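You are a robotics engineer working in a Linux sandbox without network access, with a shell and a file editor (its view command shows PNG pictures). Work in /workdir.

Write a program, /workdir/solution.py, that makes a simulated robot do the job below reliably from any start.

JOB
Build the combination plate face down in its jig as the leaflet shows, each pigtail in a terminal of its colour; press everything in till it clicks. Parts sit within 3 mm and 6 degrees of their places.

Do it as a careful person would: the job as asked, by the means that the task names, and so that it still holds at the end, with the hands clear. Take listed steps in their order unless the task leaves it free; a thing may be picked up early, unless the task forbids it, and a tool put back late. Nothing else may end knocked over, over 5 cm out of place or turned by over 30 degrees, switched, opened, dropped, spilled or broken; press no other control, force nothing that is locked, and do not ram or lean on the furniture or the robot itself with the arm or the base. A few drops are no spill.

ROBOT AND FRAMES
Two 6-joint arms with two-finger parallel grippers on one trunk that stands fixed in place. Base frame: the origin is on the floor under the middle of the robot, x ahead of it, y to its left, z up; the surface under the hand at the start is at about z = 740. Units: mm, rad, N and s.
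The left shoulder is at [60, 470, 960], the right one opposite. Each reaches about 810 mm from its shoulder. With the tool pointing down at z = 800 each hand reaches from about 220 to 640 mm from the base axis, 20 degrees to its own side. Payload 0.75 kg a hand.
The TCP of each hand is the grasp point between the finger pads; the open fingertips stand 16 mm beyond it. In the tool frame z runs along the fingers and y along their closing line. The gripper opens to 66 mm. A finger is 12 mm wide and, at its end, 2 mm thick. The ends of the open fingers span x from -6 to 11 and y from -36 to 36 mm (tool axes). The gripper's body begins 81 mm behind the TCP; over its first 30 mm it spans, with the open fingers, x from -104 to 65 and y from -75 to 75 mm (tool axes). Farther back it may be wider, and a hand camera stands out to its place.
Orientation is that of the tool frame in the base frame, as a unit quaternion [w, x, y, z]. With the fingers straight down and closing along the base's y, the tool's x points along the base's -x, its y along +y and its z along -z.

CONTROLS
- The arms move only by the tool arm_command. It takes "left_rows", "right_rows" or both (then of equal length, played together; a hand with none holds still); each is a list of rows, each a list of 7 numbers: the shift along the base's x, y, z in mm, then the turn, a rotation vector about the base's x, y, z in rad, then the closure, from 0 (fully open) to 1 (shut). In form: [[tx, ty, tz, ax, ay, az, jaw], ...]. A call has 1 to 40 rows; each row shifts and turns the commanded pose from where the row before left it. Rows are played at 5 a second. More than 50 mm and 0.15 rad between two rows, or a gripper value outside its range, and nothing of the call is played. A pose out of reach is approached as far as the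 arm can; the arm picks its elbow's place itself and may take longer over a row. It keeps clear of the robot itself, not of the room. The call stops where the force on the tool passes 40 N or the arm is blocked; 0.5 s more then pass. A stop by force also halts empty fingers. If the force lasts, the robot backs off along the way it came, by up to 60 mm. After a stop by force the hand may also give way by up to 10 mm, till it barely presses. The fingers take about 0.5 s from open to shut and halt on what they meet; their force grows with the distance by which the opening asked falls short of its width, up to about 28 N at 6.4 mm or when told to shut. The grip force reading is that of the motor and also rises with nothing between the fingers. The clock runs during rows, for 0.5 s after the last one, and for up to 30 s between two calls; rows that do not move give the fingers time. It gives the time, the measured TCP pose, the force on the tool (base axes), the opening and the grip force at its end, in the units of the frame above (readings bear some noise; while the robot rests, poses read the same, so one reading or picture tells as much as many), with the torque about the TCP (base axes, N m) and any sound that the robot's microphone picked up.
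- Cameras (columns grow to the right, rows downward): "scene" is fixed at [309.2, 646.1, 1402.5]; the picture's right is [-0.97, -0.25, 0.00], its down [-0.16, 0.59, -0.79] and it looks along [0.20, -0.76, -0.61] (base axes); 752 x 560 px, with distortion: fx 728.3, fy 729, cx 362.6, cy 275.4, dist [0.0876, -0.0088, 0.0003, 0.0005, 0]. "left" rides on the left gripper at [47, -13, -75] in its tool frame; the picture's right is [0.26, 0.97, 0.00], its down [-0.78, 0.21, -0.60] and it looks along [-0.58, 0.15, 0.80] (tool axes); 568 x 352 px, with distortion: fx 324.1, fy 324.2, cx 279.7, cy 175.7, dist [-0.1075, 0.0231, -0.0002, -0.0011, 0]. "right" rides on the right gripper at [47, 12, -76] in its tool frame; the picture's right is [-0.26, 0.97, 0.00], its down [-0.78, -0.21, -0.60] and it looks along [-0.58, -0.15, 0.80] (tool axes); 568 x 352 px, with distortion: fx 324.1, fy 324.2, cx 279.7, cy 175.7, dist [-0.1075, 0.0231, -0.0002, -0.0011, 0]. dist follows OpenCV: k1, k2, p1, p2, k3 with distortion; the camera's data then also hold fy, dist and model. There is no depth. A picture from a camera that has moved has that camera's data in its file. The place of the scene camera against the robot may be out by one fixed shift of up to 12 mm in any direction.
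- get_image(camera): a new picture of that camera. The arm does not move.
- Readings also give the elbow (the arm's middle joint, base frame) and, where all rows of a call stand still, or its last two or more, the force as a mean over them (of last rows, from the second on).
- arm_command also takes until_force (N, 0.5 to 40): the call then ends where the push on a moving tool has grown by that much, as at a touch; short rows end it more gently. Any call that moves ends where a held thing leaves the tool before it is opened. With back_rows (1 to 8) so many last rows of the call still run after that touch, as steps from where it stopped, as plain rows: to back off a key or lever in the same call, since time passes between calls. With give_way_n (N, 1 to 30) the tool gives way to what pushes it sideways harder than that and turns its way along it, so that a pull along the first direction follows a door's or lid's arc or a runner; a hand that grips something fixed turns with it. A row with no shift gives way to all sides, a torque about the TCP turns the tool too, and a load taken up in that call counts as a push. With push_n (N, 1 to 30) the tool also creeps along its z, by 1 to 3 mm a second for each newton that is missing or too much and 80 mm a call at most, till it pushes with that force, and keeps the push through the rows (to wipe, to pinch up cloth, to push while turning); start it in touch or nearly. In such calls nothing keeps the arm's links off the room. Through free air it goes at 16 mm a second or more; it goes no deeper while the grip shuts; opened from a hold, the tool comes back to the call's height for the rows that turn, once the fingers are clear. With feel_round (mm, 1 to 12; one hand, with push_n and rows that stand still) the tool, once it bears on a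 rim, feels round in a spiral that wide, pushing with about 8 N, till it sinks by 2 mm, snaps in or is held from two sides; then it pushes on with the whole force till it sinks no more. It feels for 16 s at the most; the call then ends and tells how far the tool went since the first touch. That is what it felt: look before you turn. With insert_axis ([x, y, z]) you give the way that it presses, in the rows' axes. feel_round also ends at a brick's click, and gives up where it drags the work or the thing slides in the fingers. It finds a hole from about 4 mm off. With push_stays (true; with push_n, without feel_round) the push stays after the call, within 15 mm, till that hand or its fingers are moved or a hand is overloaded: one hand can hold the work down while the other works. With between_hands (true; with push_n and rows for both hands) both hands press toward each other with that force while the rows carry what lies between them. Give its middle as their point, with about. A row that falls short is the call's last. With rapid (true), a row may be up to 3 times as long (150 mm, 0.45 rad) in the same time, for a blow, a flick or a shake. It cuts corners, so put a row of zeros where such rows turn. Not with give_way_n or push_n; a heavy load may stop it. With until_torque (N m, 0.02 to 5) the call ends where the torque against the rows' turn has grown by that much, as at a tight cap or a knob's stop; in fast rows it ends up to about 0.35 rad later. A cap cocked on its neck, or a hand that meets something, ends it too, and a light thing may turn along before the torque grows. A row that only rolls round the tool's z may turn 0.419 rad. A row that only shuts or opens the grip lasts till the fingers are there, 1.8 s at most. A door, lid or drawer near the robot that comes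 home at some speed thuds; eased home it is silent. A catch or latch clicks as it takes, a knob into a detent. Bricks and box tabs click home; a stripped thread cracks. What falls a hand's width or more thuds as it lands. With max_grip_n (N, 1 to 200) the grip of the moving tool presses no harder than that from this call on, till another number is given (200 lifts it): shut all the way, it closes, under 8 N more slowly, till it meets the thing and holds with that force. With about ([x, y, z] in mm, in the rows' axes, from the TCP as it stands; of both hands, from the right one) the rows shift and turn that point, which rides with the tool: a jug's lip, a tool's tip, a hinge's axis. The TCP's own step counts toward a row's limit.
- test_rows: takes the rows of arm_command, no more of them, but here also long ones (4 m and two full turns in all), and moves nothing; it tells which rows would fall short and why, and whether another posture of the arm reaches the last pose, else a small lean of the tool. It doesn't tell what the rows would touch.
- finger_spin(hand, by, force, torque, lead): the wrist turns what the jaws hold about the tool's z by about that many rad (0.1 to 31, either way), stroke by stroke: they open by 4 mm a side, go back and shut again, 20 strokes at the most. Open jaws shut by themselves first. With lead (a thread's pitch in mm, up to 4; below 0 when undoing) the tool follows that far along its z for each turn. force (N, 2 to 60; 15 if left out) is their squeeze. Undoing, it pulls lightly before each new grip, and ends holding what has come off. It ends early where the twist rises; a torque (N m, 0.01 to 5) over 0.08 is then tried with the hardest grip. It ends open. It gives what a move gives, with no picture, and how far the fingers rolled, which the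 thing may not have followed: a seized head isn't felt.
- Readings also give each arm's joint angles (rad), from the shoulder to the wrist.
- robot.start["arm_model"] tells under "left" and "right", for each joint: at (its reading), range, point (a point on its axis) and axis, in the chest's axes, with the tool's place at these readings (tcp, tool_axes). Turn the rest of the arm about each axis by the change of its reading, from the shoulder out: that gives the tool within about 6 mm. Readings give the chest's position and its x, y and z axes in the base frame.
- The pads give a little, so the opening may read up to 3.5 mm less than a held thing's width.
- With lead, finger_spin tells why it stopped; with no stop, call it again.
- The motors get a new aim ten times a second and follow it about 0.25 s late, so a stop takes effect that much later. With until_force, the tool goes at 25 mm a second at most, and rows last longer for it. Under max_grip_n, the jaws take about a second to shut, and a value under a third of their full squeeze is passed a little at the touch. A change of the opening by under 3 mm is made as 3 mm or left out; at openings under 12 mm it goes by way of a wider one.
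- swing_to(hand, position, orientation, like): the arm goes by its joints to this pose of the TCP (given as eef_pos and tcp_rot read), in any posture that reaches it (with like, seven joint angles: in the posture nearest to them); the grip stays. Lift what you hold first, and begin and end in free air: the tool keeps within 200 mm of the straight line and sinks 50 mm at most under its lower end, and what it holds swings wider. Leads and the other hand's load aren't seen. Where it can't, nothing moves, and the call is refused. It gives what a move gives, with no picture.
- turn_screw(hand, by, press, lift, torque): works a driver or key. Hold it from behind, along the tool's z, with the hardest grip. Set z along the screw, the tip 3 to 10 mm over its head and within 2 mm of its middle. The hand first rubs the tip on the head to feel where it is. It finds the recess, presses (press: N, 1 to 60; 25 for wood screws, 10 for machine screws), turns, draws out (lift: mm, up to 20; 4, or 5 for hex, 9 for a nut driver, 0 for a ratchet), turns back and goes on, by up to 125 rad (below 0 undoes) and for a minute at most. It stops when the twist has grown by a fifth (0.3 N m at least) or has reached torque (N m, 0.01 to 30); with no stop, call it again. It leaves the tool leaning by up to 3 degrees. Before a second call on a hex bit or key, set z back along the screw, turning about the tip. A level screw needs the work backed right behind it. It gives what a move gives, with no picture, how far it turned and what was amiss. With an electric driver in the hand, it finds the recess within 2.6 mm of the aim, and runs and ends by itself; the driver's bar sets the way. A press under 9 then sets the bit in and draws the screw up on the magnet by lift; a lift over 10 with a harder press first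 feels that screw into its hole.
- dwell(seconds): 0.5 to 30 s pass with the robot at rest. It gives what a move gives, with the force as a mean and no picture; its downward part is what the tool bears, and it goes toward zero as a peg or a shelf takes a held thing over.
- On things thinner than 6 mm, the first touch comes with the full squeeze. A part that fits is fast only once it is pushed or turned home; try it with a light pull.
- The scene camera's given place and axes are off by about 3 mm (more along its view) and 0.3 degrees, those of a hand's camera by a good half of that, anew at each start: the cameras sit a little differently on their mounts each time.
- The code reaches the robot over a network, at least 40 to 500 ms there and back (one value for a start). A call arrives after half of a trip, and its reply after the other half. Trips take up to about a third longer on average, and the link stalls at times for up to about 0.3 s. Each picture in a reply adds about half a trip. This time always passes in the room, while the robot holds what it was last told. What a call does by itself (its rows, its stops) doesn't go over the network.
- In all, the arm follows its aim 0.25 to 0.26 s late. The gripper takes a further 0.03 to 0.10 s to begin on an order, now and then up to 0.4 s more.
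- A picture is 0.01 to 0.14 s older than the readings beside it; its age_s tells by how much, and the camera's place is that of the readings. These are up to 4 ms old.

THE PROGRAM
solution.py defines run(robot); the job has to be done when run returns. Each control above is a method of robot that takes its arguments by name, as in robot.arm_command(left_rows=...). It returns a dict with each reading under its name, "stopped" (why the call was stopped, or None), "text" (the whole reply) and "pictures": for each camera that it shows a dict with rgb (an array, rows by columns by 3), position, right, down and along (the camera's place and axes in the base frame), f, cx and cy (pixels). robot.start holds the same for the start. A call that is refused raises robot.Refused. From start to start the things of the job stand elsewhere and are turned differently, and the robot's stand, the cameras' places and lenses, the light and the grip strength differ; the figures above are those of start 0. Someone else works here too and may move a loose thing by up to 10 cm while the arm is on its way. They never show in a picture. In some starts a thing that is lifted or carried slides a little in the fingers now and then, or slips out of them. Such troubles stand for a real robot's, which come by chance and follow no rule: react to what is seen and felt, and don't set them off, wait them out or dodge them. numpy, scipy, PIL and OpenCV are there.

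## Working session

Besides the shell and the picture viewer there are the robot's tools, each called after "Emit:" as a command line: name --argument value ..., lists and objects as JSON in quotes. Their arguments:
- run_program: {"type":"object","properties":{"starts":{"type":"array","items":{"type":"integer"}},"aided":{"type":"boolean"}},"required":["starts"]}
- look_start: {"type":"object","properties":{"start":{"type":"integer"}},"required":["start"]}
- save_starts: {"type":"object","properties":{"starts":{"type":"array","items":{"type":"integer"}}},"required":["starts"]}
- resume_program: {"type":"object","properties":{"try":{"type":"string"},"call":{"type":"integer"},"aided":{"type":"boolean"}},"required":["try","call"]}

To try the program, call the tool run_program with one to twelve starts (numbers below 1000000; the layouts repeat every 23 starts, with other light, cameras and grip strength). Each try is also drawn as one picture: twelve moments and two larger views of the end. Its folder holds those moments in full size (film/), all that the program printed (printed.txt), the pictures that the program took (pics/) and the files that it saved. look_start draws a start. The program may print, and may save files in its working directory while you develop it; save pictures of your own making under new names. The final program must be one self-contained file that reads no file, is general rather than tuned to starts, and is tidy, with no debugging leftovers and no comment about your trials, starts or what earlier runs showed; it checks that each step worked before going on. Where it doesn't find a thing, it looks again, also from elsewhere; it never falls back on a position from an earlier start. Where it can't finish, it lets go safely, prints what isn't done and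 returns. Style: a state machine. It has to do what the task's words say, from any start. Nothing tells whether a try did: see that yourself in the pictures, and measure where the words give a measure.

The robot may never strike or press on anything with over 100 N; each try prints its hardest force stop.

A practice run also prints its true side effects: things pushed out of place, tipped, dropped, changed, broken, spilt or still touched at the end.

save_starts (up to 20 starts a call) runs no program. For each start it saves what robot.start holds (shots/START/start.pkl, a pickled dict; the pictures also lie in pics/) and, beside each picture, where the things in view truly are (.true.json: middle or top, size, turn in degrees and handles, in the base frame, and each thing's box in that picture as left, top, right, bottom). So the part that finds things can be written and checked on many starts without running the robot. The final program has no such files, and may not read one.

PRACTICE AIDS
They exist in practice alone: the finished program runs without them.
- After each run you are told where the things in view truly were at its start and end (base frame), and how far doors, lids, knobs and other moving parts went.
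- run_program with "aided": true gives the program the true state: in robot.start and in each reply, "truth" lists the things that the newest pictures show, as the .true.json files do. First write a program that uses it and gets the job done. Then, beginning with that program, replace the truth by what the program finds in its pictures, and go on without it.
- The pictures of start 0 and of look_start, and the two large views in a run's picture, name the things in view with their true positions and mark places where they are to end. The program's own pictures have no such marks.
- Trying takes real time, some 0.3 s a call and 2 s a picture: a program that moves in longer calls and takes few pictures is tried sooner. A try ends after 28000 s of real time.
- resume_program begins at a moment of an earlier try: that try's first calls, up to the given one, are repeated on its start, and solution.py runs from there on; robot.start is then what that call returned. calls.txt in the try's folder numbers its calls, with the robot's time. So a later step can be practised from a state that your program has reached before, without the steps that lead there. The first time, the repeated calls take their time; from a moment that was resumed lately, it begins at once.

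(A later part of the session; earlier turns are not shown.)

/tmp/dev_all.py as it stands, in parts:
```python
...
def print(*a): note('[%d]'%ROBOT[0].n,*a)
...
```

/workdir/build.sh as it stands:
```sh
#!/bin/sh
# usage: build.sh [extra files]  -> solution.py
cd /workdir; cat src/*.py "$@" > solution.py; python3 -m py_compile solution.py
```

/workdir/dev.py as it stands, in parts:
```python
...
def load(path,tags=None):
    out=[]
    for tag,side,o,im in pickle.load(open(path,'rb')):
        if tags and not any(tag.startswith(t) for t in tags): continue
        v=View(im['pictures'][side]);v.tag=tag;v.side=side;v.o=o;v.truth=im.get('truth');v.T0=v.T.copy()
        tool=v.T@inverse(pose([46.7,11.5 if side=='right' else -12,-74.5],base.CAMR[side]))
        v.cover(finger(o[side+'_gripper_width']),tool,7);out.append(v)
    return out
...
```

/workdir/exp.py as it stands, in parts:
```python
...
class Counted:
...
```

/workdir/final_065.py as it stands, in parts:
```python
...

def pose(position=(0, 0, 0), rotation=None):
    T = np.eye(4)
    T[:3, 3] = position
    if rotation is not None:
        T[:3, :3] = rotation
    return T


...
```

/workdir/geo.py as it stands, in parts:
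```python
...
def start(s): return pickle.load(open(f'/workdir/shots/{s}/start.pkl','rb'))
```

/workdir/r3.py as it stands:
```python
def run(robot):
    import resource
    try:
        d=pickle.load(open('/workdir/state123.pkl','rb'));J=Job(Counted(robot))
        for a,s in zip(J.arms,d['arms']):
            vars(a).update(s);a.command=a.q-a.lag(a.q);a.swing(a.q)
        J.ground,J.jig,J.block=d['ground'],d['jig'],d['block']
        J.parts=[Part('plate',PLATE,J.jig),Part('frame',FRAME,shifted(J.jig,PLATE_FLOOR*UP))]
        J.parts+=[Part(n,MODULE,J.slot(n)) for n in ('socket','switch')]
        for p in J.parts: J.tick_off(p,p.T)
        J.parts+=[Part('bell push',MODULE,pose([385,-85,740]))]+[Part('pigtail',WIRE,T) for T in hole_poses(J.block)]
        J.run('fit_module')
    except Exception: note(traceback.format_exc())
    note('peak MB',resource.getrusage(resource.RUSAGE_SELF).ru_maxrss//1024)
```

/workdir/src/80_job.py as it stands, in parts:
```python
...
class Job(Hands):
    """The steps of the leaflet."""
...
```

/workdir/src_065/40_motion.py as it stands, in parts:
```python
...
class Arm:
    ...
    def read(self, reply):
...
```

Emit:
resume_program --try "062_start123" --call 779

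```text
start 123: the program ran to its end; ended at 1339 s after 0 calls; force stops 0; side effects: none; picture: runs/066_start123/film.png
truly, at the start (base frame, mm): white face plate middle [351.0, 40.0, 744.0], turned -30.0 degrees; black module frame middle [533.0, 134.0, 759.0], turned -165.0 degrees; white socket module middle [345.0, -256.0, 751.0], turned 131.0 degrees; cream switch module middle [408.0, -112.0, 751.0], turned -45.0 degrees; grey bell push module middle [459.0, -273.0, 751.0], turned -66.0 degrees; blue pigtail middle [598.0, -218.0, 788.0], turned -90.0 degrees; green pigtail middle [599.0, -250.0, 788.0], turned -90.0 degrees; red pigtail middle [561.0, -217.0, 788.0], turned -90.0 degrees; black pigtail middle [598.0, -282.0, 788.0], turned -90.0 degrees; brown pigtail middle [561.0, -249.0, 788.0], turned -90.0 degrees; yellow pigtail middle [597.0, -314.0, 788.0], turned -90.0 degrees; white pigtail middle [562.0, -282.0, 788.0], turned -90.0 degrees; third blue terminal lever middle [493.0, -414.0, 776.0], turned to 60.0 degrees (shut 0.0, open 60.0); third orange terminal lever middle [510.0, -406.0, 776.0], turned to 60.0 degrees (shut 0.0, open 60.0); second blue terminal lever middle [501.0, -432.0, 776.0], turned to 60.0 degrees (shut 0.0, open 60.0); second orange terminal lever middle [519.0, -424.0, 776.0], turned to 60.0 degrees (shut 0.0, open 60.0)
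truly, at the end (base frame, mm): white face plate middle [540.0, -81.0, 762.0], turned -90.0 degrees; black module frame middle [540.0, -81.0, 768.0], turned -90.0 degrees; white socket module middle [540.0, -57.0, 776.0], turned -90.0 degrees; cream switch module middle [540.0, -81.0, 775.0], turned -90.0 degrees; grey bell push module middle [413.0, 0.0, 757.0], turned 148.0 degrees; blue pigtail middle [598.0, -218.0, 788.0], turned -90.0 degrees; green pigtail middle [599.0, -250.0, 788.0], turned -90.0 degrees; red pigtail middle [561.0, -217.0, 788.0], turned -90.0 degrees; black pigtail middle [598.0, -282.0, 788.0], turned -90.0 degrees; brown pigtail middle [561.0, -249.0, 788.0], turned -90.0 degrees; yellow pigtail middle [597.0, -314.0, 788.0], turned -90.0 degrees; white pigtail middle [562.0, -282.0, 788.0], turned -90.0 degrees; third orange terminal lever middle [510.0, -406.0, 776.0], turned to 60.0 degrees (shut 0.0, open 60.0); third blue terminal lever middle [493.0, -414.0, 776.0], turned to 60.0 degrees (shut 0.0, open 60.0); second orange terminal lever middle [519.0, -424.0, 776.0], turned to 60.0 degrees (shut 0.0, open 60.0); second blue terminal lever middle [501.0, -432.0, 776.0], turned to 60.0 degrees (shut 0.0, open 60.0)
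truly, parts that move: third blue terminal lever turns from 0 (shut) to 60 (open) degrees: 60 at the start, 60 to 60 on the way, 60 at the end; third orange terminal lever turns from 0 (shut) to 60 (open) degrees: 60 at the start, 60 to 60 on the way, 60 at the end; second blue terminal lever turns from 0 (shut) to 60 (open) degrees: 60 at the start, 60 to 60 on the way, 60 at the end; second orange terminal lever turns from 0 (shut) to 60 (open) degrees: 60 at the start, 60 to 60 on the way, 60 at the end; first blue terminal lever turns from 0 (shut) to 60 (open) degrees: 60 at the start, 60 to 60 on the way, 60 at the end
```

```bash
cd /workdir && tail -5 runs/066_start123/out.txt | cut -c1-160
```

```text
    self.given_mount = inverse(self.chain.tool(self.q)) @ View(robot.start['pictures'][side]).T
                                                               ~~~~~~~~~~~~~~~~~~~~~~~^^^^^^
KeyError: 'left'

peak MB 130
```

```bash
cd /workdir && python3 - <<'E'
s=open('r3.py').read()
s=s.replace("J=Job(Counted(robot))","R=type('R',(),dict(start=pickle.load(open('/workdir/shots/123/start.pkl','rb')),Refused=robot.Refused));J=Job(R);J.robot=Counted(robot);now=robot.dwell(seconds=0.5)")
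s=s.replace("vars(a).update(s);","vars(a).update(s);a.robot=J.robot;a.read(now);")
open('r3.py','w').write(s)
E
./build.sh exp.py r3.py
```

```text
(no output)
```

Emit:
resume_program --try "062_start123" --call 779

```text
start 123: the program ran to its end; ended at 2363 s after 634 calls; force stops 0; side effects: none; picture: runs/067_start123/film.png
truly, at the start (base frame, mm): white face plate middle [351.0, 40.0, 744.0], turned -30.0 degrees; black module frame middle [533.0, 134.0, 759.0], turned -165.0 degrees; white socket module middle [345.0, -256.0, 751.0], turned 131.0 degrees; cream switch module middle [408.0, -112.0, 751.0], turned -45.0 degrees; grey bell push module middle [459.0, -273.0, 751.0], turned -66.0 degrees; blue pigtail middle [598.0, -218.0, 788.0], turned -90.0 degrees; green pigtail middle [599.0, -250.0, 788.0], turned -90.0 degrees; red pigtail middle [561.0, -217.0, 788.0], turned -90.0 degrees; black pigtail middle [598.0, -282.0, 788.0], turned -90.0 degrees; brown pigtail middle [561.0, -249.0, 788.0], turned -90.0 degrees; yellow pigtail middle [597.0, -314.0, 788.0], turned -90.0 degrees; white pigtail middle [562.0, -282.0, 788.0], turned -90.0 degrees; third blue terminal lever middle [493.0, -414.0, 776.0], turned to 60.0 degrees (shut 0.0, open 60.0); third orange terminal lever middle [510.0, -406.0, 776.0], turned to 60.0 degrees (shut 0.0, open 60.0); second blue terminal lever middle [501.0, -432.0, 776.0], turned to 60.0 degrees (shut 0.0, open 60.0); second orange terminal lever middle [519.0, -424.0, 776.0], turned to 60.0 degrees (shut 0.0, open 60.0)
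truly, at the end (base frame, mm): white face plate middle [540.0, -80.0, 762.0], turned -90.0 degrees; black module frame middle [540.0, -80.0, 768.0], turned -90.0 degrees; white socket module middle [540.0, -56.0, 775.0], turned -89.0 degrees; cream switch module middle [540.0, -80.0, 775.0], turned -90.0 degrees; grey bell push module middle [540.0, -104.0, 775.0], turned -89.0 degrees; blue pigtail middle [553.0, -56.0, 819.0], turned -35.0 degrees; green pigtail middle [540.0, -56.0, 819.0], turned -56.0 degrees; red pigtail middle [527.0, -56.0, 819.0], turned -130.0 degrees; black pigtail middle [550.0, -80.0, 819.0], turned -29.0 degrees; brown pigtail middle [530.0, -80.0, 819.0], turned -117.0 degrees; yellow pigtail middle [550.0, -104.0, 819.0], turned 13.0 degrees; white pigtail middle [530.0, -104.0, 819.0], turned -31.0 degrees; third blue terminal lever middle [493.0, -414.0, 776.0], turned to 60.0 degrees (shut 0.0, open 60.0); second blue terminal lever middle [501.0, -432.0, 776.0], turned to 60.0 degrees (shut 0.0, open 60.0); first blue terminal lever middle [510.0, -450.0, 776.0], turned to 60.0 degrees (shut 0.0, open 60.0); third orange terminal lever middle [510.0, -406.0, 776.0], turned to 60.0 degrees (shut 0.0, open 60.0)
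truly, parts that move: third blue terminal lever turns from 0 (shut) to 60 (open) degrees: 60 at the start, 60 to 60 on the way, 60 at the end; third orange terminal lever turns from 0 (shut) to 60 (open) degrees: 60 at the start, 60 to 60 on the way, 60 at the end; second blue terminal lever turns from 0 (shut) to 60 (open) degrees: 60 at the start, 60 to 60 on the way, 60 at the end; second orange terminal lever turns from 0 (shut) to 60 (open) degrees: 60 at the start, 60 to 60 on the way, 60 at the end; first blue terminal lever turns from 0 (shut) to 60 (open) degrees: 60 at the start, 60 to 60 on the way, 60 at the end; first orange terminal lever turns from 0 (shut) to 60 (open) degrees: 60 at the start, 60 to 60 on the way, 60 at the end
```

```bash
cd /workdir && grep -E "Trouble|built|Not done|peak" runs/067_start123/out.txt | cut -c1-120; cp final_065.py solution.py && cmp solution.py runs/065_start123/solution.py && echo restored
```

```text
[251] Trouble: the red pigtail slipped out of the fingers
[633] The plate is built.
peak MB 276
restored
```

Emit:
run_program --starts '[132,133,134,135,136,137,138,139,140,141]'

```text
start 132: the program ran to its end; ended at 2465 s after 1292 calls; force stops 0; side effects: none; picture: runs/068_start132/film.png
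truly, at the start (base frame, mm): white face plate middle [401.0, 130.0, 754.0], turned -162.0 degrees; black module frame middle [550.0, 228.0, 758.0], turned -103.0 degrees; white socket module middle [365.0, -18.0, 751.0], turned 97.0 degrees; cream switch module middle [584.0, -332.0, 751.0], turned -6.0 degrees; grey bell push module middle [352.0, -316.0, 751.0], turned 107.0 degrees; blue pigtail middle [548.0, -168.0, 788.0], turned -90.0 degrees; green pigtail middle [549.0, -200.0, 788.0], turned -90.0 degrees; red pigtail middle [511.0, -167.0, 788.0], turned -90.0 degrees; black pigtail middle [548.0, -232.0, 788.0], turned -90.0 degrees; brown pigtail middle [511.0, -199.0, 788.0], turned -90.0 degrees; yellow pigtail middle [547.0, -264.0, 788.0], turned -90.0 degrees; white pigtail middle [512.0, -232.0, 788.0], turned -90.0 degrees; third blue terminal lever middle [443.0, -364.0, 776.0], turned to 60.0 degrees (shut 0.0, open 60.0); third orange terminal lever middle [460.0, -356.0, 776.0], turned to 60.0 degrees (shut 0.0, open 60.0); second blue terminal lever middle [451.0, -382.0, 776.0], turned to 60.0 degrees (shut 0.0, open 60.0); second orange terminal lever middle [469.0, -374.0, 776.0], turned to 60.0 degrees (shut 0.0, open 60.0)
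truly, at the end (base frame, mm): white face plate middle [491.0, -29.0, 762.0], turned 90.0 degrees; black module frame middle [491.0, -29.0, 768.0], turned -90.0 degrees; white socket module middle [491.0, -5.0, 775.0], turned -90.0 degrees; cream switch module middle [491.0, -29.0, 775.0], turned -90.0 degrees; grey bell push module middle [491.0, -53.0, 775.0], turned -90.0 degrees; blue pigtail middle [504.0, -5.0, 819.0], turned -138.0 degrees; green pigtail middle [491.0, -5.0, 819.0], turned -66.0 degrees; red pigtail middle [478.0, -5.0, 819.0], turned -80.0 degrees; black pigtail middle [501.0, -30.0, 819.0], turned 96.0 degrees; brown pigtail middle [481.0, -29.0, 819.0], turned -122.0 degrees; yellow pigtail middle [501.0, -53.0, 819.0], turned -24.0 degrees; white pigtail middle [481.0, -53.0, 819.0], turned -32.0 degrees; second blue terminal lever middle [451.0, -382.0, 776.0], turned to 60.0 degrees (shut 0.0, open 60.0); third blue terminal lever middle [443.0, -364.0, 776.0], turned to 60.0 degrees (shut 0.0, open 60.0); first blue terminal lever middle [460.0, -400.0, 776.0], turned to 60.0 degrees (shut 0.0, open 60.0); second orange terminal lever middle [469.0, -374.0, 776.0], turned to 60.0 degrees (shut 0.0, open 60.0)
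truly, parts that move: third blue terminal lever turns from 0 (shut) to 60 (open) degrees: 60 at the start, 60 to 60 on the way, 60 at the end; third orange terminal lever turns from 0 (shut) to 60 (open) degrees: 60 at the start, 60 to 60 on the way, 60 at the end; second blue terminal lever turns from 0 (shut) to 60 (open) degrees: 60 at the start, 60 to 60 on the way, 60 at the end; second orange terminal lever turns from 0 (shut) to 60 (open) degrees: 60 at the start, 60 to 60 on the way, 60 at the end; first blue terminal lever turns from 0 (shut) to 60 (open) degrees: 60 at the start, 60 to 60 on the way, 60 at the end; first orange terminal lever turns from 0 (shut) to 60 (open) degrees: 60 at the start, 60 to 60 on the way, 60 at the end
Step: look round
Step: lay plate
Step: lay frame
Step: try frame
Step: turn frame
Step: lay frame
Step: try frame
Step: click frame
Step: fit module
Step: fit module
Step: fit module
Step: fit module
Step: read pigtails
Step: fit pigtail
Step: fit pigtail
Step: fit pigtail
Step: fit pigtail
Step: fit pigtail
Step: fit pigtail
Step: fit pigtail
Step: fit pigtail
Step: check
The plate is built.

start 133: the program ran to its end; ended at 2313 s after 1179 calls; force stops 0; side effects: none; picture: runs/068_start133/film.png
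truly, at the start (base frame, mm): white face plate middle [342.0, 61.0, 744.0], turned -86.0 degrees; black module frame middle [596.0, -49.0, 755.0], turned 108.0 degrees; white socket module middle [357.0, -108.0, 751.0], turned 22.0 degrees; cream switch module middle [341.0, -195.0, 751.0], turned -39.0 degrees; grey bell push module middle [381.0, -345.0, 751.0], turned -173.0 degrees; blue pigtail middle [548.0, -268.0, 788.0], turned -90.0 degrees; green pigtail middle [549.0, -300.0, 788.0], turned -90.0 degrees; red pigtail middle [511.0, -267.0, 788.0], turned -90.0 degrees; black pigtail middle [548.0, -332.0, 788.0], turned -90.0 degrees; brown pigtail middle [511.0, -299.0, 788.0], turned -90.0 degrees; yellow pigtail middle [547.0, -364.0, 788.0], turned -90.0 degrees; white pigtail middle [512.0, -332.0, 788.0], turned -90.0 degrees; third blue terminal lever middle [443.0, -464.0, 776.0], turned to 60.0 degrees (shut 0.0, open 60.0); third orange terminal lever middle [460.0, -456.0, 776.0], turned to 60.0 degrees (shut 0.0, open 60.0); second blue terminal lever middle [451.0, -482.0, 776.0], turned to 60.0 degrees (shut 0.0, open 60.0); second orange terminal lever middle [469.0, -474.0, 776.0], turned to 60.0 degrees (shut 0.0, open 60.0)
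truly, at the end (base frame, mm): white face plate middle [491.0, -130.0, 762.0], turned -90.0 degrees; black module frame middle [491.0, -130.0, 768.0], turned -90.0 degrees; white socket module middle [491.0, -106.0, 775.0], turned -90.0 degrees; cream switch module middle [491.0, -130.0, 775.0], turned -90.0 degrees; grey bell push module middle [491.0, -154.0, 775.0], turned -90.0 degrees; blue pigtail middle [504.0, -106.0, 819.0], turned -140.0 degrees; green pigtail middle [491.0, -106.0, 819.0], turned -58.0 degrees; red pigtail middle [478.0, -106.0, 819.0], turned 43.0 degrees; black pigtail middle [501.0, -130.0, 819.0], turned 140.0 degrees; brown pigtail middle [481.0, -130.0, 819.0], turned -142.0 degrees; yellow pigtail middle [501.0, -154.0, 819.0], turned 178.0 degrees; white pigtail middle [481.0, -154.0, 819.0], turned -89.0 degrees; third blue terminal lever middle [443.0, -464.0, 776.0], turned to 60.0 degrees (shut 0.0, open 60.0); second blue terminal lever middle [451.0, -482.0, 776.0], turned to 60.0 degrees (shut 0.0, open 60.0); third orange terminal lever middle [460.0, -456.0, 776.0], turned to 60.0 degrees (shut 0.0, open 60.0); second orange terminal lever middle [469.0, -474.0, 776.0], turned to 60.0 degrees (shut 0.0, open 60.0)
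truly, parts that move: third blue terminal lever turns from 0 (shut) to 60 (open) degrees: 60 at the start, 60 to 60 on the way, 60 at the end; third orange terminal lever turns from 0 (shut) to 60 (open) degrees: 60 at the start, 60 to 60 on the way, 60 at the end; second blue terminal lever turns from 0 (shut) to 60 (open) degrees: 60 at the start, 60 to 60 on the way, 60 at the end; second orange terminal lever turns from 0 (shut) to 60 (open) degrees: 60 at the start, 60 to 60 on the way, 60 at the end; first orange terminal lever turns from 0 (shut) to 60 (open) degrees: 60 at the start, 60 to 60 on the way, 60 at the end
Step: look round
Step: lay plate
Step: lay frame
Step: try frame
Step: turn frame
Step: lay frame
Step: try frame
Step: click frame
Step: fit module
Step: fit module
Step: fit module
Step: fit module
Step: read pigtails
Step: fit pigtail
Step: fit pigtail
Step: fit pigtail
Step: fit pigtail
Step: fit pigtail
Step: fit pigtail
Step: fit pigtail
Step: fit pigtail
Step: check
The plate is built.

start 134: the program ran to its end; ended at 2455 s after 1188 calls; force stops 0; side effects: none; picture: runs/068_start134/film.png
truly, at the start (base frame, mm): white face plate middle [408.0, 123.0, 752.0], turned -135.0 degrees; black module frame middle [579.0, 162.0, 760.0], turned -45.0 degrees; white socket module middle [473.0, -238.0, 751.0], turned -141.0 degrees; cream switch module middle [596.0, -404.0, 751.0], turned -177.0 degrees; grey bell push module middle [396.0, -155.0, 751.0], turned 77.0 degrees; blue pigtail middle [598.0, -218.0, 788.0], turned -90.0 degrees; green pigtail middle [599.0, -250.0, 788.0], turned -90.0 degrees; red pigtail middle [561.0, -217.0, 788.0], turned -90.0 degrees; black pigtail middle [598.0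, -282.0, 788.0], turned -90.0 degrees; brown pigtail middle [561.0, -249.0, 788.0], turned -90.0 degrees; yellow pigtail middle [597.0, -314.0, 788.0], turned -90.0 degrees; white pigtail middle [562.0, -282.0, 788.0], turned -90.0 degrees; third blue terminal lever middle [493.0, -414.0, 776.0], turned to 60.0 degrees (shut 0.0, open 60.0); third orange terminal lever middle [510.0, -406.0, 776.0], turned to 60.0 degrees (shut 0.0, open 60.0); second blue terminal lever middle [501.0, -432.0, 776.0], turned to 60.0 degrees (shut 0.0, open 60.0); second orange terminal lever middle [519.0, -424.0, 776.0], turned to 60.0 degrees (shut 0.0, open 60.0)
truly, at the end (base frame, mm): white face plate middle [539.0, -81.0, 762.0], turned -90.0 degrees; black module frame middle [539.0, -81.0, 768.0], turned -90.0 degrees; white socket module middle [539.0, -57.0, 775.0], turned -91.0 degrees; cream switch module middle [539.0, -81.0, 775.0], turned -90.0 degrees; grey bell push module middle [539.0, -105.0, 775.0], turned -90.0 degrees; blue pigtail middle [552.0, -57.0, 819.0], turned -47.0 degrees; green pigtail middle [539.0, -57.0, 819.0], turned -67.0 degrees; red pigtail middle [526.0, -56.0, 819.0], turned -88.0 degrees; black pigtail middle [549.0, -81.0, 819.0], turned -25.0 degrees; brown pigtail middle [529.0, -81.0, 819.0], turned -113.0 degrees; yellow pigtail middle [549.0, -104.0, 819.0], turned 10.0 degrees; white pigtail middle [529.0, -104.0, 819.0], turned -25.0 degrees; third blue terminal lever middle [493.0, -414.0, 776.0], turned to 60.0 degrees (shut 0.0, open 60.0); second blue terminal lever middle [501.0, -432.0, 776.0], turned to 60.0 degrees (shut 0.0, open 60.0); first blue terminal lever middle [510.0, -450.0, 776.0], turned to 60.0 degrees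 (shut 0.0, open 60.0); third orange terminal lever middle [510.0, -406.0, 776.0], turned to 60.0 degrees (shut 0.0, open 60.0)
truly, parts that move: third blue terminal lever turns from 0 (shut) to 60 (open) degrees: 60 at the start, 60 to 60 on the way, 60 at the end; third orange terminal lever turns from 0 (shut) to 60 (open) degrees: 60 at the start, 60 to 60 on the way, 60 at the end; second blue terminal lever turns from 0 (shut) to 60 (open) degrees: 60 at the start, 60 to 60 on the way, 60 at the end; second orange terminal lever turns from 0 (shut) to 60 (open) degrees: 60 at the start, 60 to 60 on the way, 60 at the end; first blue terminal lever turns from 0 (shut) to 60 (open) degrees: 60 at the start, 60 to 60 on the way, 60 at the end; first orange terminal lever turns from 0 (shut) to 60 (open) degrees: 60 at the start, 60 to 60 on the way, 60 at the end
Step: look round
Step: lay plate
Step: lay frame
Trouble: the frame was not seen well in the hand
Step: lay frame
Step: try frame
Trouble: the module slipped out of the fingers
Step: try frame
Step: click frame
Step: fit module
Step: fit module
Step: fit module
Step: fit module
Step: read pigtails
Step: fit pigtail
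Step: fit pigtail
Step: fit pigtail
Step: fit pigtail
Step: fit pigtail
Step: fit pigtail
Step: fit pigtail
Step: fit pigtail
Step: check
The plate is built.

start 135: the program ran to its end; ended at 2241 s after 1265 calls; force stops 0; side effects: none; picture: runs/068_start135/film.png
truly, at the start (base frame, mm): white face plate middle [448.0, 265.0, 756.0], turned -96.0 degrees; black module frame middle [339.0, 86.0, 748.0], turned 0.0 degrees; white socket module middle [609.0, -120.0, 751.0], turned -145.0 degrees; cream switch module middle [565.0, -298.0, 751.0], turned -68.0 degrees; grey bell push module middle [355.0, -106.0, 751.0], turned -165.0 degrees; blue pigtail middle [548.0, -118.0, 788.0], turned -90.0 degrees; green pigtail middle [549.0, -150.0, 788.0], turned -90.0 degrees; red pigtail middle [511.0, -117.0, 788.0], turned -90.0 degrees; black pigtail middle [548.0, -182.0, 788.0], turned -90.0 degrees; brown pigtail middle [511.0, -148.0, 788.0], turned -90.0 degrees; yellow pigtail middle [547.0, -214.0, 788.0], turned -90.0 degrees; white pigtail middle [512.0, -182.0, 788.0], turned -90.0 degrees; third blue terminal lever middle [443.0, -314.0, 776.0], turned to 60.0 degrees (shut 0.0, open 60.0); third orange terminal lever middle [460.0, -306.0, 776.0], turned to 60.0 degrees (shut 0.0, open 60.0); second blue terminal lever middle [452.0, -332.0, 776.0], turned to 60.0 degrees (shut 0.0, open 60.0); second orange terminal lever middle [469.0, -324.0, 776.0], turned to 60.0 degrees (shut 0.0, open 60.0)
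truly, at the end (base frame, mm): white face plate middle [489.0, 20.0, 762.0], turned 90.0 degrees; black module frame middle [489.0, 20.0, 768.0], turned -90.0 degrees; white socket module middle [490.0, 44.0, 775.0], turned -90.0 degrees; cream switch module middle [489.0, 20.0, 775.0], turned -90.0 degrees; grey bell push module middle [489.0, -4.0, 775.0], turned -90.0 degrees; blue pigtail middle [503.0, 44.0, 819.0], turned -40.0 degrees; green pigtail middle [490.0, 44.0, 819.0], turned -68.0 degrees; red pigtail middle [477.0, 44.0, 819.0], turned -28.0 degrees; black pigtail middle [499.0, 20.0, 819.0], turned -39.0 degrees; brown pigtail middle [479.0, 20.0, 819.0], turned -119.0 degrees; yellow pigtail middle [499.0, -4.0, 819.0], turned -66.0 degrees; white pigtail middle [479.0, -4.0, 819.0], turned -34.0 degrees; first blue terminal lever middle [460.0, -349.0, 776.0], turned to 60.0 degrees (shut 0.0, open 60.0); second blue terminal lever middle [452.0, -332.0, 776.0], turned to 60.0 degrees (shut 0.0, open 60.0); third blue terminal lever middle [443.0, -314.0, 776.0], turned to 60.0 degrees (shut 0.0, open 60.0); first orange terminal lever middle [477.0, -342.0, 776.0], turned to 60.0 degrees (shut 0.0, open 60.0)
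truly, parts that move: third blue terminal lever turns from 0 (shut) to 60 (open) degrees: 60 at the start, 60 to 60 on the way, 60 at the end; third orange terminal lever turns from 0 (shut) to 60 (open) degrees: 60 at the start, 60 to 60 on the way, 60 at the end; second blue terminal lever turns from 0 (shut) to 60 (open) degrees: 60 at the start, 60 to 60 on the way, 60 at the end; second orange terminal lever turns from 0 (shut) to 60 (open) degrees: 60 at the start, 60 to 60 on the way, 60 at the end; first blue terminal lever turns from 0 (shut) to 60 (open) degrees: 60 at the start, 60 to 60 on the way, 60 at the end; first orange terminal lever turns from 0 (shut) to 60 (open) degrees: 60 at the start, 60 to 60 on the way, 60 at the end
Step: look round
Step: lay plate
Step: lay frame
Step: try frame
Step: turn frame
Step: lay frame
Step: try frame
Step: click frame
Step: fit module
Step: fit module
Step: fit module
Step: fit module
Step: read pigtails
Step: fit pigtail
Step: fit pigtail
Step: fit pigtail
Step: fit pigtail
Step: fit pigtail
Step: fit pigtail
Step: fit pigtail
Step: fit pigtail
Step: check
The plate is built.

start 136: the program ran to its end; ended at 2317 s after 1332 calls; force stops 0; side effects: none; picture: runs/068_start136/film.png
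truly, at the start (base frame, mm): white face plate middle [336.0, 21.0, 744.0], turned -28.0 degrees; black module frame middle [581.0, 176.0, 761.0], turned 73.0 degrees; white socket module middle [620.0, -26.0, 751.0], turned 155.0 degrees; cream switch module middle [619.0, -249.0, 751.0], turned -3.0 degrees; grey bell push module middle [372.0, -96.0, 751.0], turned -57.0 degrees; blue pigtail middle [548.0, -168.0, 788.0], turned -90.0 degrees; green pigtail middle [549.0, -200.0, 788.0], turned -90.0 degrees; red pigtail middle [511.0, -167.0, 788.0], turned -90.0 degrees; black pigtail middle [548.0, -232.0, 788.0], turned -90.0 degrees; brown pigtail middle [511.0, -199.0, 788.0], turned -90.0 degrees; yellow pigtail middle [547.0, -264.0, 788.0], turned -90.0 degrees; white pigtail middle [512.0, -232.0, 788.0], turned -90.0 degrees; third blue terminal lever middle [443.0, -364.0, 776.0], turned to 60.0 degrees (shut 0.0, open 60.0); second blue terminal lever middle [451.0, -382.0, 776.0], turned to 60.0 degrees (shut 0.0, open 60.0); first blue terminal lever middle [460.0, -400.0, 776.0], turned to 60.0 degrees (shut 0.0, open 60.0); third orange terminal lever middle [460.0, -356.0, 776.0], turned to 60.0 degrees (shut 0.0, open 60.0)
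truly, at the end (base frame, mm): white face plate middle [491.0, -30.0, 762.0], turned -90.0 degrees; black module frame middle [491.0, -30.0, 768.0], turned -90.0 degrees; white socket module middle [491.0, -6.0, 775.0], turned -90.0 degrees; cream switch module middle [491.0, -30.0, 775.0], turned -90.0 degrees; grey bell push module middle [491.0, -54.0, 775.0], turned -90.0 degrees; blue pigtail middle [504.0, -6.0, 819.0], turned -23.0 degrees; green pigtail middle [491.0, -6.0, 819.0], turned -74.0 degrees; red pigtail middle [478.0, -6.0, 819.0], turned -87.0 degrees; black pigtail middle [501.0, -30.0, 819.0], turned 77.0 degrees; brown pigtail middle [481.0, -30.0, 819.0], turned -112.0 degrees; yellow pigtail middle [501.0, -54.0, 819.0], turned -43.0 degrees; white pigtail middle [481.0, -54.0, 819.0], turned -34.0 degrees; second blue terminal lever middle [451.0, -382.0, 776.0], turned to 60.0 degrees (shut 0.0, open 60.0); third blue terminal lever middle [443.0, -364.0, 776.0], turned to 60.0 degrees (shut 0.0, open 60.0); first blue terminal lever middle [460.0, -400.0, 776.0], turned to 60.0 degrees (shut 0.0, open 60.0); second orange terminal lever middle [469.0, -374.0, 776.0], turned to 60.0 degrees (shut 0.0, open 60.0)
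truly, parts that move: third blue terminal lever turns from 0 (shut) to 60 (open) degrees: 60 at the start, 60 to 60 on the way, 60 at the end; second blue terminal lever turns from 0 (shut) to 60 (open) degrees: 60 at the start, 60 to 60 on the way, 60 at the end; first blue terminal lever turns from 0 (shut) to 60 (open) degrees: 60 at the start, 60 to 60 on the way, 60 at the end; third orange terminal lever turns from 0 (shut) to 60 (open) degrees: 60 at the start, 60 to 60 on the way, 60 at the end; second orange terminal lever turns from 0 (shut) to 60 (open) degrees: 60 at the start, 60 to 60 on the way, 60 at the end; first orange terminal lever turns from 0 (shut) to 60 (open) degrees: 60 at the start, 60 to 60 on the way, 60 at the end
Step: look round
Step: lay plate
Step: lay frame
Step: try frame
Step: turn frame
Step: lay frame
Step: try frame
Step: click frame
Step: fit module
Step: fit module
Trouble: the switch slipped out of the fingers
Step: fit module
Step: fit module
Step: fit module
Step: read pigtails
Step: fit pigtail
Step: fit pigtail
Step: fit pigtail
Step: fit pigtail
Step: fit pigtail
Step: fit pigtail
Step: fit pigtail
Step: fit pigtail
Step: check
The plate is built.

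start 137: the program ran to its end; ended at 2400 s after 1461 calls; force stops 0; side effects: none; picture: runs/068_start137/film.png
truly, at the start (base frame, mm): white face plate middle [403.0, 202.0, 757.0], turned -113.0 degrees; black module frame middle [596.0, 286.0, 757.0], turned -135.0 degrees; white socket module middle [421.0, -126.0, 751.0], turned 120.0 degrees; cream switch module middle [363.0, -217.0, 751.0], turned -61.0 degrees; grey bell push module middle [585.0, -288.0, 751.0], turned -16.0 degrees; blue pigtail middle [548.0, -118.0, 788.0], turned -90.0 degrees; green pigtail middle [549.0, -150.0, 788.0], turned -90.0 degrees; red pigtail middle [511.0, -117.0, 788.0], turned -90.0 degrees; black pigtail middle [548.0, -182.0, 788.0], turned -90.0 degrees; brown pigtail middle [511.0, -148.0, 788.0], turned -90.0 degrees; yellow pigtail middle [547.0, -214.0, 788.0], turned -90.0 degrees; white pigtail middle [512.0, -182.0, 788.0], turned -90.0 degrees; third blue terminal lever middle [443.0, -314.0, 776.0], turned to 60.0 degrees (shut 0.0, open 60.0); third orange terminal lever middle [460.0, -306.0, 776.0], turned to 60.0 degrees (shut 0.0, open 60.0); second blue terminal lever middle [452.0, -332.0, 776.0], turned to 60.0 degrees (shut 0.0, open 60.0); second orange terminal lever middle [469.0, -324.0, 776.0], turned to 60.0 degrees (shut 0.0, open 60.0)
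truly, at the end (base frame, mm): white face plate middle [490.0, 21.0, 762.0], turned -90.0 degrees; black module frame middle [490.0, 21.0, 768.0], turned -90.0 degrees; white socket module middle [490.0, 45.0, 775.0], turned -90.0 degrees; cream switch module middle [490.0, 21.0, 775.0], turned -90.0 degrees; grey bell push module middle [490.0, -3.0, 775.0], turned -90.0 degrees; blue pigtail middle [503.0, 44.0, 819.0], turned -37.0 degrees; green pigtail middle [490.0, 45.0, 819.0], turned -60.0 degrees; red pigtail middle [477.0, 45.0, 819.0], turned -128.0 degrees; black pigtail middle [500.0, 21.0, 819.0], turned -41.0 degrees; brown pigtail middle [480.0, 21.0, 819.0], turned -116.0 degrees; yellow pigtail middle [500.0, -3.0, 819.0], turned -63.0 degrees; white pigtail middle [480.0, -3.0, 819.0], turned -40.0 degrees; first blue terminal lever middle [460.0, -349.0, 776.0], turned to 60.0 degrees (shut 0.0, open 60.0); second blue terminal lever middle [452.0, -332.0, 776.0], turned to 60.0 degrees (shut 0.0, open 60.0); third blue terminal lever middle [443.0, -314.0, 776.0], turned to 60.0 degrees (shut 0.0, open 60.0); first orange terminal lever middle [477.0, -342.0, 776.0], turned to 60.0 degrees (shut 0.0, open 60.0)
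truly, parts that move: third blue terminal lever turns from 0 (shut) to 60 (open) degrees: 60 at the start, 60 to 60 on the way, 60 at the end; third orange terminal lever turns from 0 (shut) to 60 (open) degrees: 60 at the start, 60 to 60 on the way, 60 at the end; second blue terminal lever turns from 0 (shut) to 60 (open) degrees: 60 at the start, 60 to 60 on the way, 60 at the end; second orange terminal lever turns from 0 (shut) to 60 (open) degrees: 60 at the start, 60 to 60 on the way, 60 at the end; first blue terminal lever turns from 0 (shut) to 60 (open) degrees: 60 at the start, 60 to 60 on the way, 60 at the end; first orange terminal lever turns from 0 (shut) to 60 (open) degrees: 60 at the start, 60 to 60 on the way, 60 at the end
Step: look round
Step: lay plate
Step: lay frame
Step: try frame
Trouble: the fingers missed the socket
Step: try frame
Step: turn frame
Step: lay frame
Step: try frame
Step: click frame
Step: fit module
Step: fit module
Trouble: the switch slipped out of the fingers
Step: fit module
Step: fit module
Step: fit module
Step: read pigtails
Step: fit pigtail
Step: fit pigtail
Step: fit pigtail
Step: fit pigtail
Step: fit pigtail
Step: fit pigtail
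Step: fit pigtail
Step: fit pigtail
Step: check
The plate is built.

start 138: the program ran to its end; ended at 4353 s after 2284 calls; force stops 0; side effects: none; picture: runs/068_start138/film.png
truly, at the start (base frame, mm): white face plate middle [313.0, -52.0, 744.0], turned 64.0 degrees; black module frame middle [558.0, 168.0, 761.0], turned -129.0 degrees; white socket module middle [311.0, -208.0, 751.0], turned 84.0 degrees; cream switch module middle [624.0, -107.0, 751.0], turned 88.0 degrees; grey bell push module middle [628.0, -34.0, 751.0], turned 68.0 degrees; blue pigtail middle [548.0, -168.0, 788.0], turned -90.0 degrees; green pigtail middle [549.0, -200.0, 788.0], turned -90.0 degrees; red pigtail middle [511.0, -167.0, 788.0], turned -90.0 degrees; black pigtail middle [548.0, -232.0, 788.0], turned -90.0 degrees; brown pigtail middle [511.0, -198.0, 788.0], turned -90.0 degrees; yellow pigtail middle [547.0, -264.0, 788.0], turned -90.0 degrees; white pigtail middle [512.0, -232.0, 788.0], turned -90.0 degrees; third blue terminal lever middle [443.0, -364.0, 776.0], turned to 60.0 degrees (shut 0.0, open 60.0); third orange terminal lever middle [460.0, -356.0, 776.0], turned to 60.0 degrees (shut 0.0, open 60.0); second blue terminal lever middle [452.0, -382.0, 776.0], turned to 60.0 degrees (shut 0.0, open 60.0); second orange terminal lever middle [469.0, -374.0, 776.0], turned to 60.0 degrees (shut 0.0, open 60.0)
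truly, at the end (base frame, mm): white face plate middle [491.0, -29.0, 762.0], turned -90.0 degrees; black module frame middle [491.0, -29.0, 768.0], turned -90.0 degrees; white socket module middle [491.0, -5.0, 775.0], turned -90.0 degrees; cream switch module middle [490.0, -29.0, 775.0], turned -90.0 degrees; grey bell push module middle [491.0, -53.0, 775.0], turned -90.0 degrees; blue pigtail middle [504.0, -5.0, 819.0], turned 10.0 degrees; green pigtail middle [491.0, -5.0, 819.0], turned -52.0 degrees; red pigtail middle [478.0, -5.0, 819.0], turned -145.0 degrees; black pigtail middle [484.0, 2.0, 794.0], turned 24.0 degrees; brown pigtail middle [511.0, -198.0, 788.0], turned -90.0 degrees; yellow pigtail middle [547.0, -264.0, 788.0], turned -90.0 degrees; white pigtail middle [512.0, -232.0, 788.0], turned -90.0 degrees; second blue terminal lever middle [452.0, -382.0, 776.0], turned to 60.0 degrees (shut 0.0, open 60.0); third blue terminal lever middle [443.0, -364.0, 776.0], turned to 60.0 degrees (shut 0.0, open 60.0); first blue terminal lever middle [460.0, -399.0, 776.0], turned to 60.0 degrees (shut 0.0, open 60.0); second orange terminal lever middle [469.0, -374.0, 776.0], turned to 60.0 degrees (shut 0.0, open 60.0)
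truly, parts that move: third blue terminal lever turns from 0 (shut) to 60 (open) degrees: 60 at the start, 60 to 60 on the way, 60 at the end; third orange terminal lever turns from 0 (shut) to 60 (open) degrees: 60 at the start, 60 to 60 on the way, 60 at the end; second blue terminal lever turns from 0 (shut) to 60 (open) degrees: 60 at the start, 60 to 60 on the way, 60 at the end; second orange terminal lever turns from 0 (shut) to 60 (open) degrees: 60 at the start, 60 to 60 on the way, 60 at the end; first blue terminal lever turns from 0 (shut) to 60 (open) degrees: 60 at the start, 60 to 60 on the way, 60 at the end; first orange terminal lever turns from 0 (shut) to 60 (open) degrees: 60 at the start, 60 to 60 on the way, 60 at the end
Step: look round
Step: lay plate
Step: lay frame
Step: try frame
Trouble: the socket slipped out of the fingers
Step: try frame
Step: click frame
Step: fit module
Step: fit module
Trouble: the module is no longer there
Step: fit module
Step: fit module
Step: fit module
Step: read pigtails
Step: fit pigtail
Trouble: the blue pigtail lies so in the hand that it cannot be placed
Step: fit pigtail
Step: fit pigtail
Step: fit pigtail
Trouble: the red pigtail slipped out of the fingers
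Step: fit pigtail
Step: fit pigtail
Trouble: the black pigtail slipped out of the fingers
Step: fit pigtail
Trouble: the black pigtail slipped out of the fingers
Step: fit pigtail
Trouble: the black pigtail slipped out of the fingers
Step: fit pigtail
Trouble: the black pigtail was not seen well
Step: fit pigtail
Trouble: the black pigtail was not seen well
Step: fit pigtail
Trouble: the black pigtail was not seen well
Not done: black pigtail, brown pigtail, yellow pigtail, white pigtail, the last check

start 139: the program ran to its end; ended at 2642 s after 1240 calls; force stops 0; side effects: none; picture: runs/068_start139/film.png
truly, at the start (base frame, mm): white face plate middle [375.0, -47.0, 744.0], turned 73.0 degrees; black module frame middle [533.0, 211.0, 760.0], turned 37.0 degrees; white socket module middle [653.0, -69.0, 751.0], turned 132.0 degrees; cream switch module middle [491.0, -237.0, 751.0], turned 121.0 degrees; grey bell push module middle [657.0, -263.0, 751.0], turned -56.0 degrees; blue pigtail middle [598.0, -168.0, 788.0], turned -90.0 degrees; green pigtail middle [599.0, -200.0, 788.0], turned -90.0 degrees; red pigtail middle [561.0, -167.0, 788.0], turned -90.0 degrees; black pigtail middle [598.0, -232.0, 788.0], turned -90.0 degrees; brown pigtail middle [561.0, -199.0, 788.0], turned -90.0 degrees; yellow pigtail middle [597.0, -264.0, 788.0], turned -90.0 degrees; white pigtail middle [562.0, -232.0, 788.0], turned -90.0 degrees; third blue terminal lever middle [493.0, -364.0, 776.0], turned to 60.0 degrees (shut 0.0, open 60.0); third orange terminal lever middle [510.0, -356.0, 776.0], turned to 60.0 degrees (shut 0.0, open 60.0); second blue terminal lever middle [501.0, -382.0, 776.0], turned to 60.0 degrees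 (shut 0.0, open 60.0); second orange terminal lever middle [519.0, -374.0, 776.0], turned to 60.0 degrees (shut 0.0, open 60.0)
truly, at the end (base frame, mm): white face plate middle [540.0, -30.0, 762.0], turned 90.0 degrees; black module frame middle [540.0, -30.0, 768.0], turned -90.0 degrees; white socket module middle [540.0, -2.0, 783.0], turned -90.0 degrees; cream switch module middle [389.0, -29.0, 757.0], turned 150.0 degrees; grey bell push module middle [657.0, -263.0, 751.0], turned -56.0 degrees; blue pigtail middle [598.0, -168.0, 788.0], turned -90.0 degrees; green pigtail middle [599.0, -200.0, 788.0], turned -90.0 degrees; red pigtail middle [561.0, -167.0, 788.0], turned -90.0 degrees; black pigtail middle [598.0, -232.0, 788.0], turned -90.0 degrees; brown pigtail middle [561.0, -199.0, 788.0], turned -90.0 degrees; yellow pigtail middle [597.0, -264.0, 788.0], turned -90.0 degrees; white pigtail middle [562.0, -232.0, 788.0], turned -90.0 degrees; third blue terminal lever middle [493.0, -364.0, 776.0], turned to 60.0 degrees (shut 0.0, open 60.0); second blue terminal lever middle [501.0, -382.0, 776.0], turned to 60.0 degrees (shut 0.0, open 60.0); first blue terminal lever middle [510.0, -400.0, 776.0], turned to 60.0 degrees (shut 0.0, open 60.0); third orange terminal lever middle [510.0, -356.0, 776.0], turned to 60.0 degrees (shut 0.0, open 60.0)
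truly, parts that move: third blue terminal lever turns from 0 (shut) to 60 (open) degrees: 60 at the start, 60 to 60 on the way, 60 at the end; third orange terminal lever turns from 0 (shut) to 60 (open) degrees: 60 at the start, 60 to 60 on the way, 60 at the end; second blue terminal lever turns from 0 (shut) to 60 (open) degrees: 60 at the start, 60 to 60 on the way, 60 at the end; second orange terminal lever turns from 0 (shut) to 60 (open) degrees: 60 at the start, 60 to 60 on the way, 60 at the end; first blue terminal lever turns from 0 (shut) to 60 (open) degrees: 60 at the start, 60 to 60 on the way, 60 at the end; first orange terminal lever turns from 0 (shut) to 60 (open) degrees: 60 at the start, 60 to 60 on the way, 60 at the end
Step: look round
Step: lay plate
Step: lay frame
Step: try frame
Trouble: the socket was not found
Step: try frame
Trouble: the socket was not found
Step: try frame
Trouble: the socket was not found
Step: try frame
Trouble: the socket was not found
Step: try frame
Trouble: the socket was not found
Step: try frame
Trouble: the socket was not found
Not done: plate, socket, switch, bell push, blue pigtail, green pigtail, red pigtail, black pigtail, brown pigtail, yellow pigtail, white pigtail, the last check

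start 140: the program ran to its end; ended at 1972 s after 1102 calls; force stops 0; side effects: none; picture: runs/068_start140/film.png
truly, at the start (base frame, mm): white face plate middle [343.0, 12.0, 744.0], turned 82.0 degrees; black module frame middle [545.0, 78.0, 760.0], turned -39.0 degrees; white socket module middle [426.0, -121.0, 751.0], turned -149.0 degrees; cream switch module middle [658.0, -197.0, 751.0], turned -46.0 degrees; grey bell push module middle [437.0, -270.0, 751.0], turned 99.0 degrees; blue pigtail middle [598.0, -218.0, 788.0], turned -90.0 degrees; green pigtail middle [599.0, -250.0, 788.0], turned -90.0 degrees; red pigtail middle [561.0, -217.0, 788.0], turned -90.0 degrees; black pigtail middle [598.0, -282.0, 788.0], turned -90.0 degrees; brown pigtail middle [561.0, -249.0, 788.0], turned -90.0 degrees; yellow pigtail middle [597.0, -314.0, 788.0], turned -90.0 degrees; white pigtail middle [562.0, -282.0, 788.0], turned -90.0 degrees; third blue terminal lever middle [493.0, -414.0, 776.0], turned to 60.0 degrees (shut 0.0, open 60.0); third orange terminal lever middle [510.0, -406.0, 776.0], turned to 60.0 degrees (shut 0.0, open 60.0); second blue terminal lever middle [501.0, -432.0, 776.0], turned to 60.0 degrees (shut 0.0, open 60.0); second orange terminal lever middle [519.0, -424.0, 776.0], turned to 60.0 degrees (shut 0.0, open 60.0)
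truly, at the end (base frame, mm): white face plate middle [541.0, -80.0, 762.0], turned 90.0 degrees; black module frame middle [541.0, -80.0, 768.0], turned -90.0 degrees; white socket module middle [541.0, -56.0, 775.0], turned -90.0 degrees; cream switch module middle [541.0, -80.0, 775.0], turned -90.0 degrees; grey bell push module middle [541.0, -104.0, 775.0], turned -90.0 degrees; blue pigtail middle [554.0, -56.0, 819.0], turned -63.0 degrees; green pigtail middle [541.0, -56.0, 819.0], turned -78.0 degrees; red pigtail middle [528.0, -56.0, 819.0], turned -88.0 degrees; black pigtail middle [551.0, -80.0, 819.0], turned -37.0 degrees; brown pigtail middle [531.0, -80.0, 819.0], turned -126.0 degrees; yellow pigtail middle [551.0, -103.0, 819.0], turned 18.0 degrees; white pigtail middle [531.0, -103.0, 819.0], turned -22.0 degrees; third blue terminal lever middle [493.0, -414.0, 776.0], turned to 60.0 degrees (shut 0.0, open 60.0); second blue terminal lever middle [501.0, -432.0, 776.0], turned to 60.0 degrees (shut 0.0, open 60.0); first blue terminal lever middle [510.0, -450.0, 776.0], turned to 60.0 degrees (shut 0.0, open 60.0); third orange terminal lever middle [510.0, -406.0, 776.0], turned to 60.0 degrees (shut 0.0, open 60.0)
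truly, parts that move: third blue terminal lever turns from 0 (shut) to 60 (open) degrees: 60 at the start, 60 to 60 on the way, 60 at the end; third orange terminal lever turns from 0 (shut) to 60 (open) degrees: 60 at the start, 60 to 60 on the way, 60 at the end; second blue terminal lever turns from 0 (shut) to 60 (open) degrees: 60 at the start, 60 to 60 on the way, 60 at the end; second orange terminal lever turns from 0 (shut) to 60 (open) degrees: 60 at the start, 60 to 60 on the way, 60 at the end; first blue terminal lever turns from 0 (shut) to 60 (open) degrees: 60 at the start, 60 to 60 on the way, 60 at the end; first orange terminal lever turns from 0 (shut) to 60 (open) degrees: 60 at the start, 60 to 60 on the way, 60 at the end
Step: look round
Step: lay plate
Step: lay frame
Step: try frame
Step: click frame
Step: fit module
Step: fit module
Step: fit module
Step: fit module
Step: read pigtails
Step: fit pigtail
Step: fit pigtail
Step: fit pigtail
Step: fit pigtail
Step: fit pigtail
Step: fit pigtail
Step: fit pigtail
Step: fit pigtail
Step: check
The plate is built.

start 141: the program ran to its end; ended at 1564 s after 883 calls; force stops 0; side effects: none; picture: runs/068_start141/film.png
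truly, at the start (base frame, mm): white face plate middle [357.0, 42.0, 753.0], turned 12.0 degrees; black module frame middle [530.0, 46.0, 759.0], turned -7.0 degrees; white socket module middle [425.0, -310.0, 751.0], turned 9.0 degrees; cream switch module middle [407.0, -222.0, 751.0], turned 76.0 degrees; grey bell push module middle [620.0, -69.0, 751.0], turned 71.0 degrees; blue pigtail middle [548.0, -218.0, 788.0], turned -90.0 degrees; green pigtail middle [549.0, -250.0, 788.0], turned -90.0 degrees; red pigtail middle [511.0, -217.0, 788.0], turned -90.0 degrees; black pigtail middle [548.0, -282.0, 788.0], turned -90.0 degrees; brown pigtail middle [511.0, -249.0, 788.0], turned -90.0 degrees; yellow pigtail middle [547.0, -314.0, 788.0], turned -90.0 degrees; white pigtail middle [512.0, -282.0, 788.0], turned -90.0 degrees; third blue terminal lever middle [443.0, -414.0, 776.0], turned to 60.0 degrees (shut 0.0, open 60.0); third orange terminal lever middle [460.0, -406.0, 776.0], turned to 60.0 degrees (shut 0.0, open 60.0); second blue terminal lever middle [451.0, -432.0, 776.0], turned to 60.0 degrees (shut 0.0, open 60.0); second orange terminal lever middle [469.0, -424.0, 776.0], turned to 60.0 degrees (shut 0.0, open 60.0)
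truly, at the end (base frame, mm): white face plate middle [489.0, -80.0, 762.0], turned -90.0 degrees; black module frame middle [489.0, -80.0, 768.0], turned -90.0 degrees; white socket module middle [490.0, -56.0, 776.0], turned -90.0 degrees; cream switch module middle [489.0, -80.0, 775.0], turned -90.0 degrees; grey bell push module middle [666.0, 8.0, 757.0], turned 169.0 degrees; blue pigtail middle [548.0, -218.0, 788.0], turned -90.0 degrees; green pigtail middle [549.0, -250.0, 788.0], turned -90.0 degrees; red pigtail middle [511.0, -217.0, 788.0], turned -90.0 degrees; black pigtail middle [548.0, -282.0, 788.0], turned -90.0 degrees; brown pigtail middle [511.0, -249.0, 788.0], turned -90.0 degrees; yellow pigtail middle [547.0, -314.0, 788.0], turned -90.0 degrees; white pigtail middle [512.0, -282.0, 788.0], turned -90.0 degrees; third blue terminal lever middle [443.0, -414.0, 776.0], turned to 60.0 degrees (shut 0.0, open 60.0); second blue terminal lever middle [451.0, -432.0, 776.0], turned to 60.0 degrees (shut 0.0, open 60.0); first blue terminal lever middle [460.0, -450.0, 776.0], turned to 60.0 degrees (shut 0.0, open 60.0); third orange terminal lever middle [460.0, -406.0, 776.0], turned to 60.0 degrees (shut 0.0, open 60.0)
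truly, parts that move: third blue terminal lever turns from 0 (shut) to 60 (open) degrees: 60 at the start, 60 to 60 on the way, 60 at the end; third orange terminal lever turns from 0 (shut) to 60 (open) degrees: 60 at the start, 60 to 60 on the way, 60 at the end; second blue terminal lever turns from 0 (shut) to 60 (open) degrees: 60 at the start, 60 to 60 on the way, 60 at the end; second orange terminal lever turns from 0 (shut) to 60 (open) degrees: 60 at the start, 60 to 60 on the way, 60 at the end; first blue terminal lever turns from 0 (shut) to 60 (open) degrees: 60 at the start, 60 to 60 on the way, 60 at the end; first orange terminal lever turns from 0 (shut) to 60 (open) degrees: 60 at the start, 60 to 60 on the way, 60 at the end
Step: look round
Step: lay plate
Step: lay frame
Trouble: there is no place to look from
Step: lay frame
Step: try frame
Trouble: the socket is no longer there
Step: try frame
Trouble: the socket slipped out of the fingers
Step: try frame
Step: click frame
Step: fit module
Step: fit module
Step: fit module
Trouble: the module slipped out of the fingers
Step: fit module
Trouble: the module was not found
Step: fit module
Trouble: the fingers missed the module
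Step: fit module
Trouble: the module is no longer there
Step: fit module
Trouble: the fingers missed the module
Step: fit module
Trouble: the module is no longer there
Not done: bell push, blue pigtail, green pigtail, red pigtail, black pigtail, brown pigtail, yellow pigtail, white pigtail, the last check
```

```bash
cd /workdir
cat > crops.py <<'E'
"""crops.py RUN x y z FROM TO [size_mm] [max]: crops round a point from a tidy run's pictures."""
import sys,glob,json,os,numpy as np,cv2
run=sys.argv[1];P=np.array(sys.argv[2:5],float);a,b=map(int,sys.argv[5:7]);mm=float(sys.argv[7]) if len(sys.argv)>7 else 110;mx=int(sys.argv[8]) if len(sys.argv)>8 else 12
tiles=[]
for f in sorted(glob.glob(f'runs/{run}/pics/*.png'),key=lambda f:int(os.path.basename(f).split('_')[0])):
    n=int(os.path.basename(f).split('_')[0])
    if not a<=n<=b: continue
    c=json.load(open(f[:-4]+'.json'));d=P-c['position'];z=d@c['along']
    u,v=c['cx']+c['f']*d@c['right']/z,c['cy']+c['f']*d@c['down']/z
    if z<20 or z>280 or not(20<u<548 and 0<v<340): continue
    s=int(mm*c['f']/z);t=cv2.resize(cv2.getRectSubPix(cv2.imread(f),(s,s),(float(u),float(v))),(200,200),interpolation=cv2.INTER_CUBIC)
    cv2.putText(t,os.path.basename(f)[:-4],(3,14),0,0.5,(0,255,255),1);tiles.append(t)
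print(len(tiles));tiles=tiles[:mx];tiles+=[np.zeros((200,200,3),np.uint8)]*(-len(tiles)%6)
cv2.imwrite('v/crops.png',np.vstack([np.hstack(tiles[i:i+6]) for i in range(0,len(tiles),6)]))
E
python3 crops.py 068_start139 540 -2 785 395 470 100 12
```

```text
8
```

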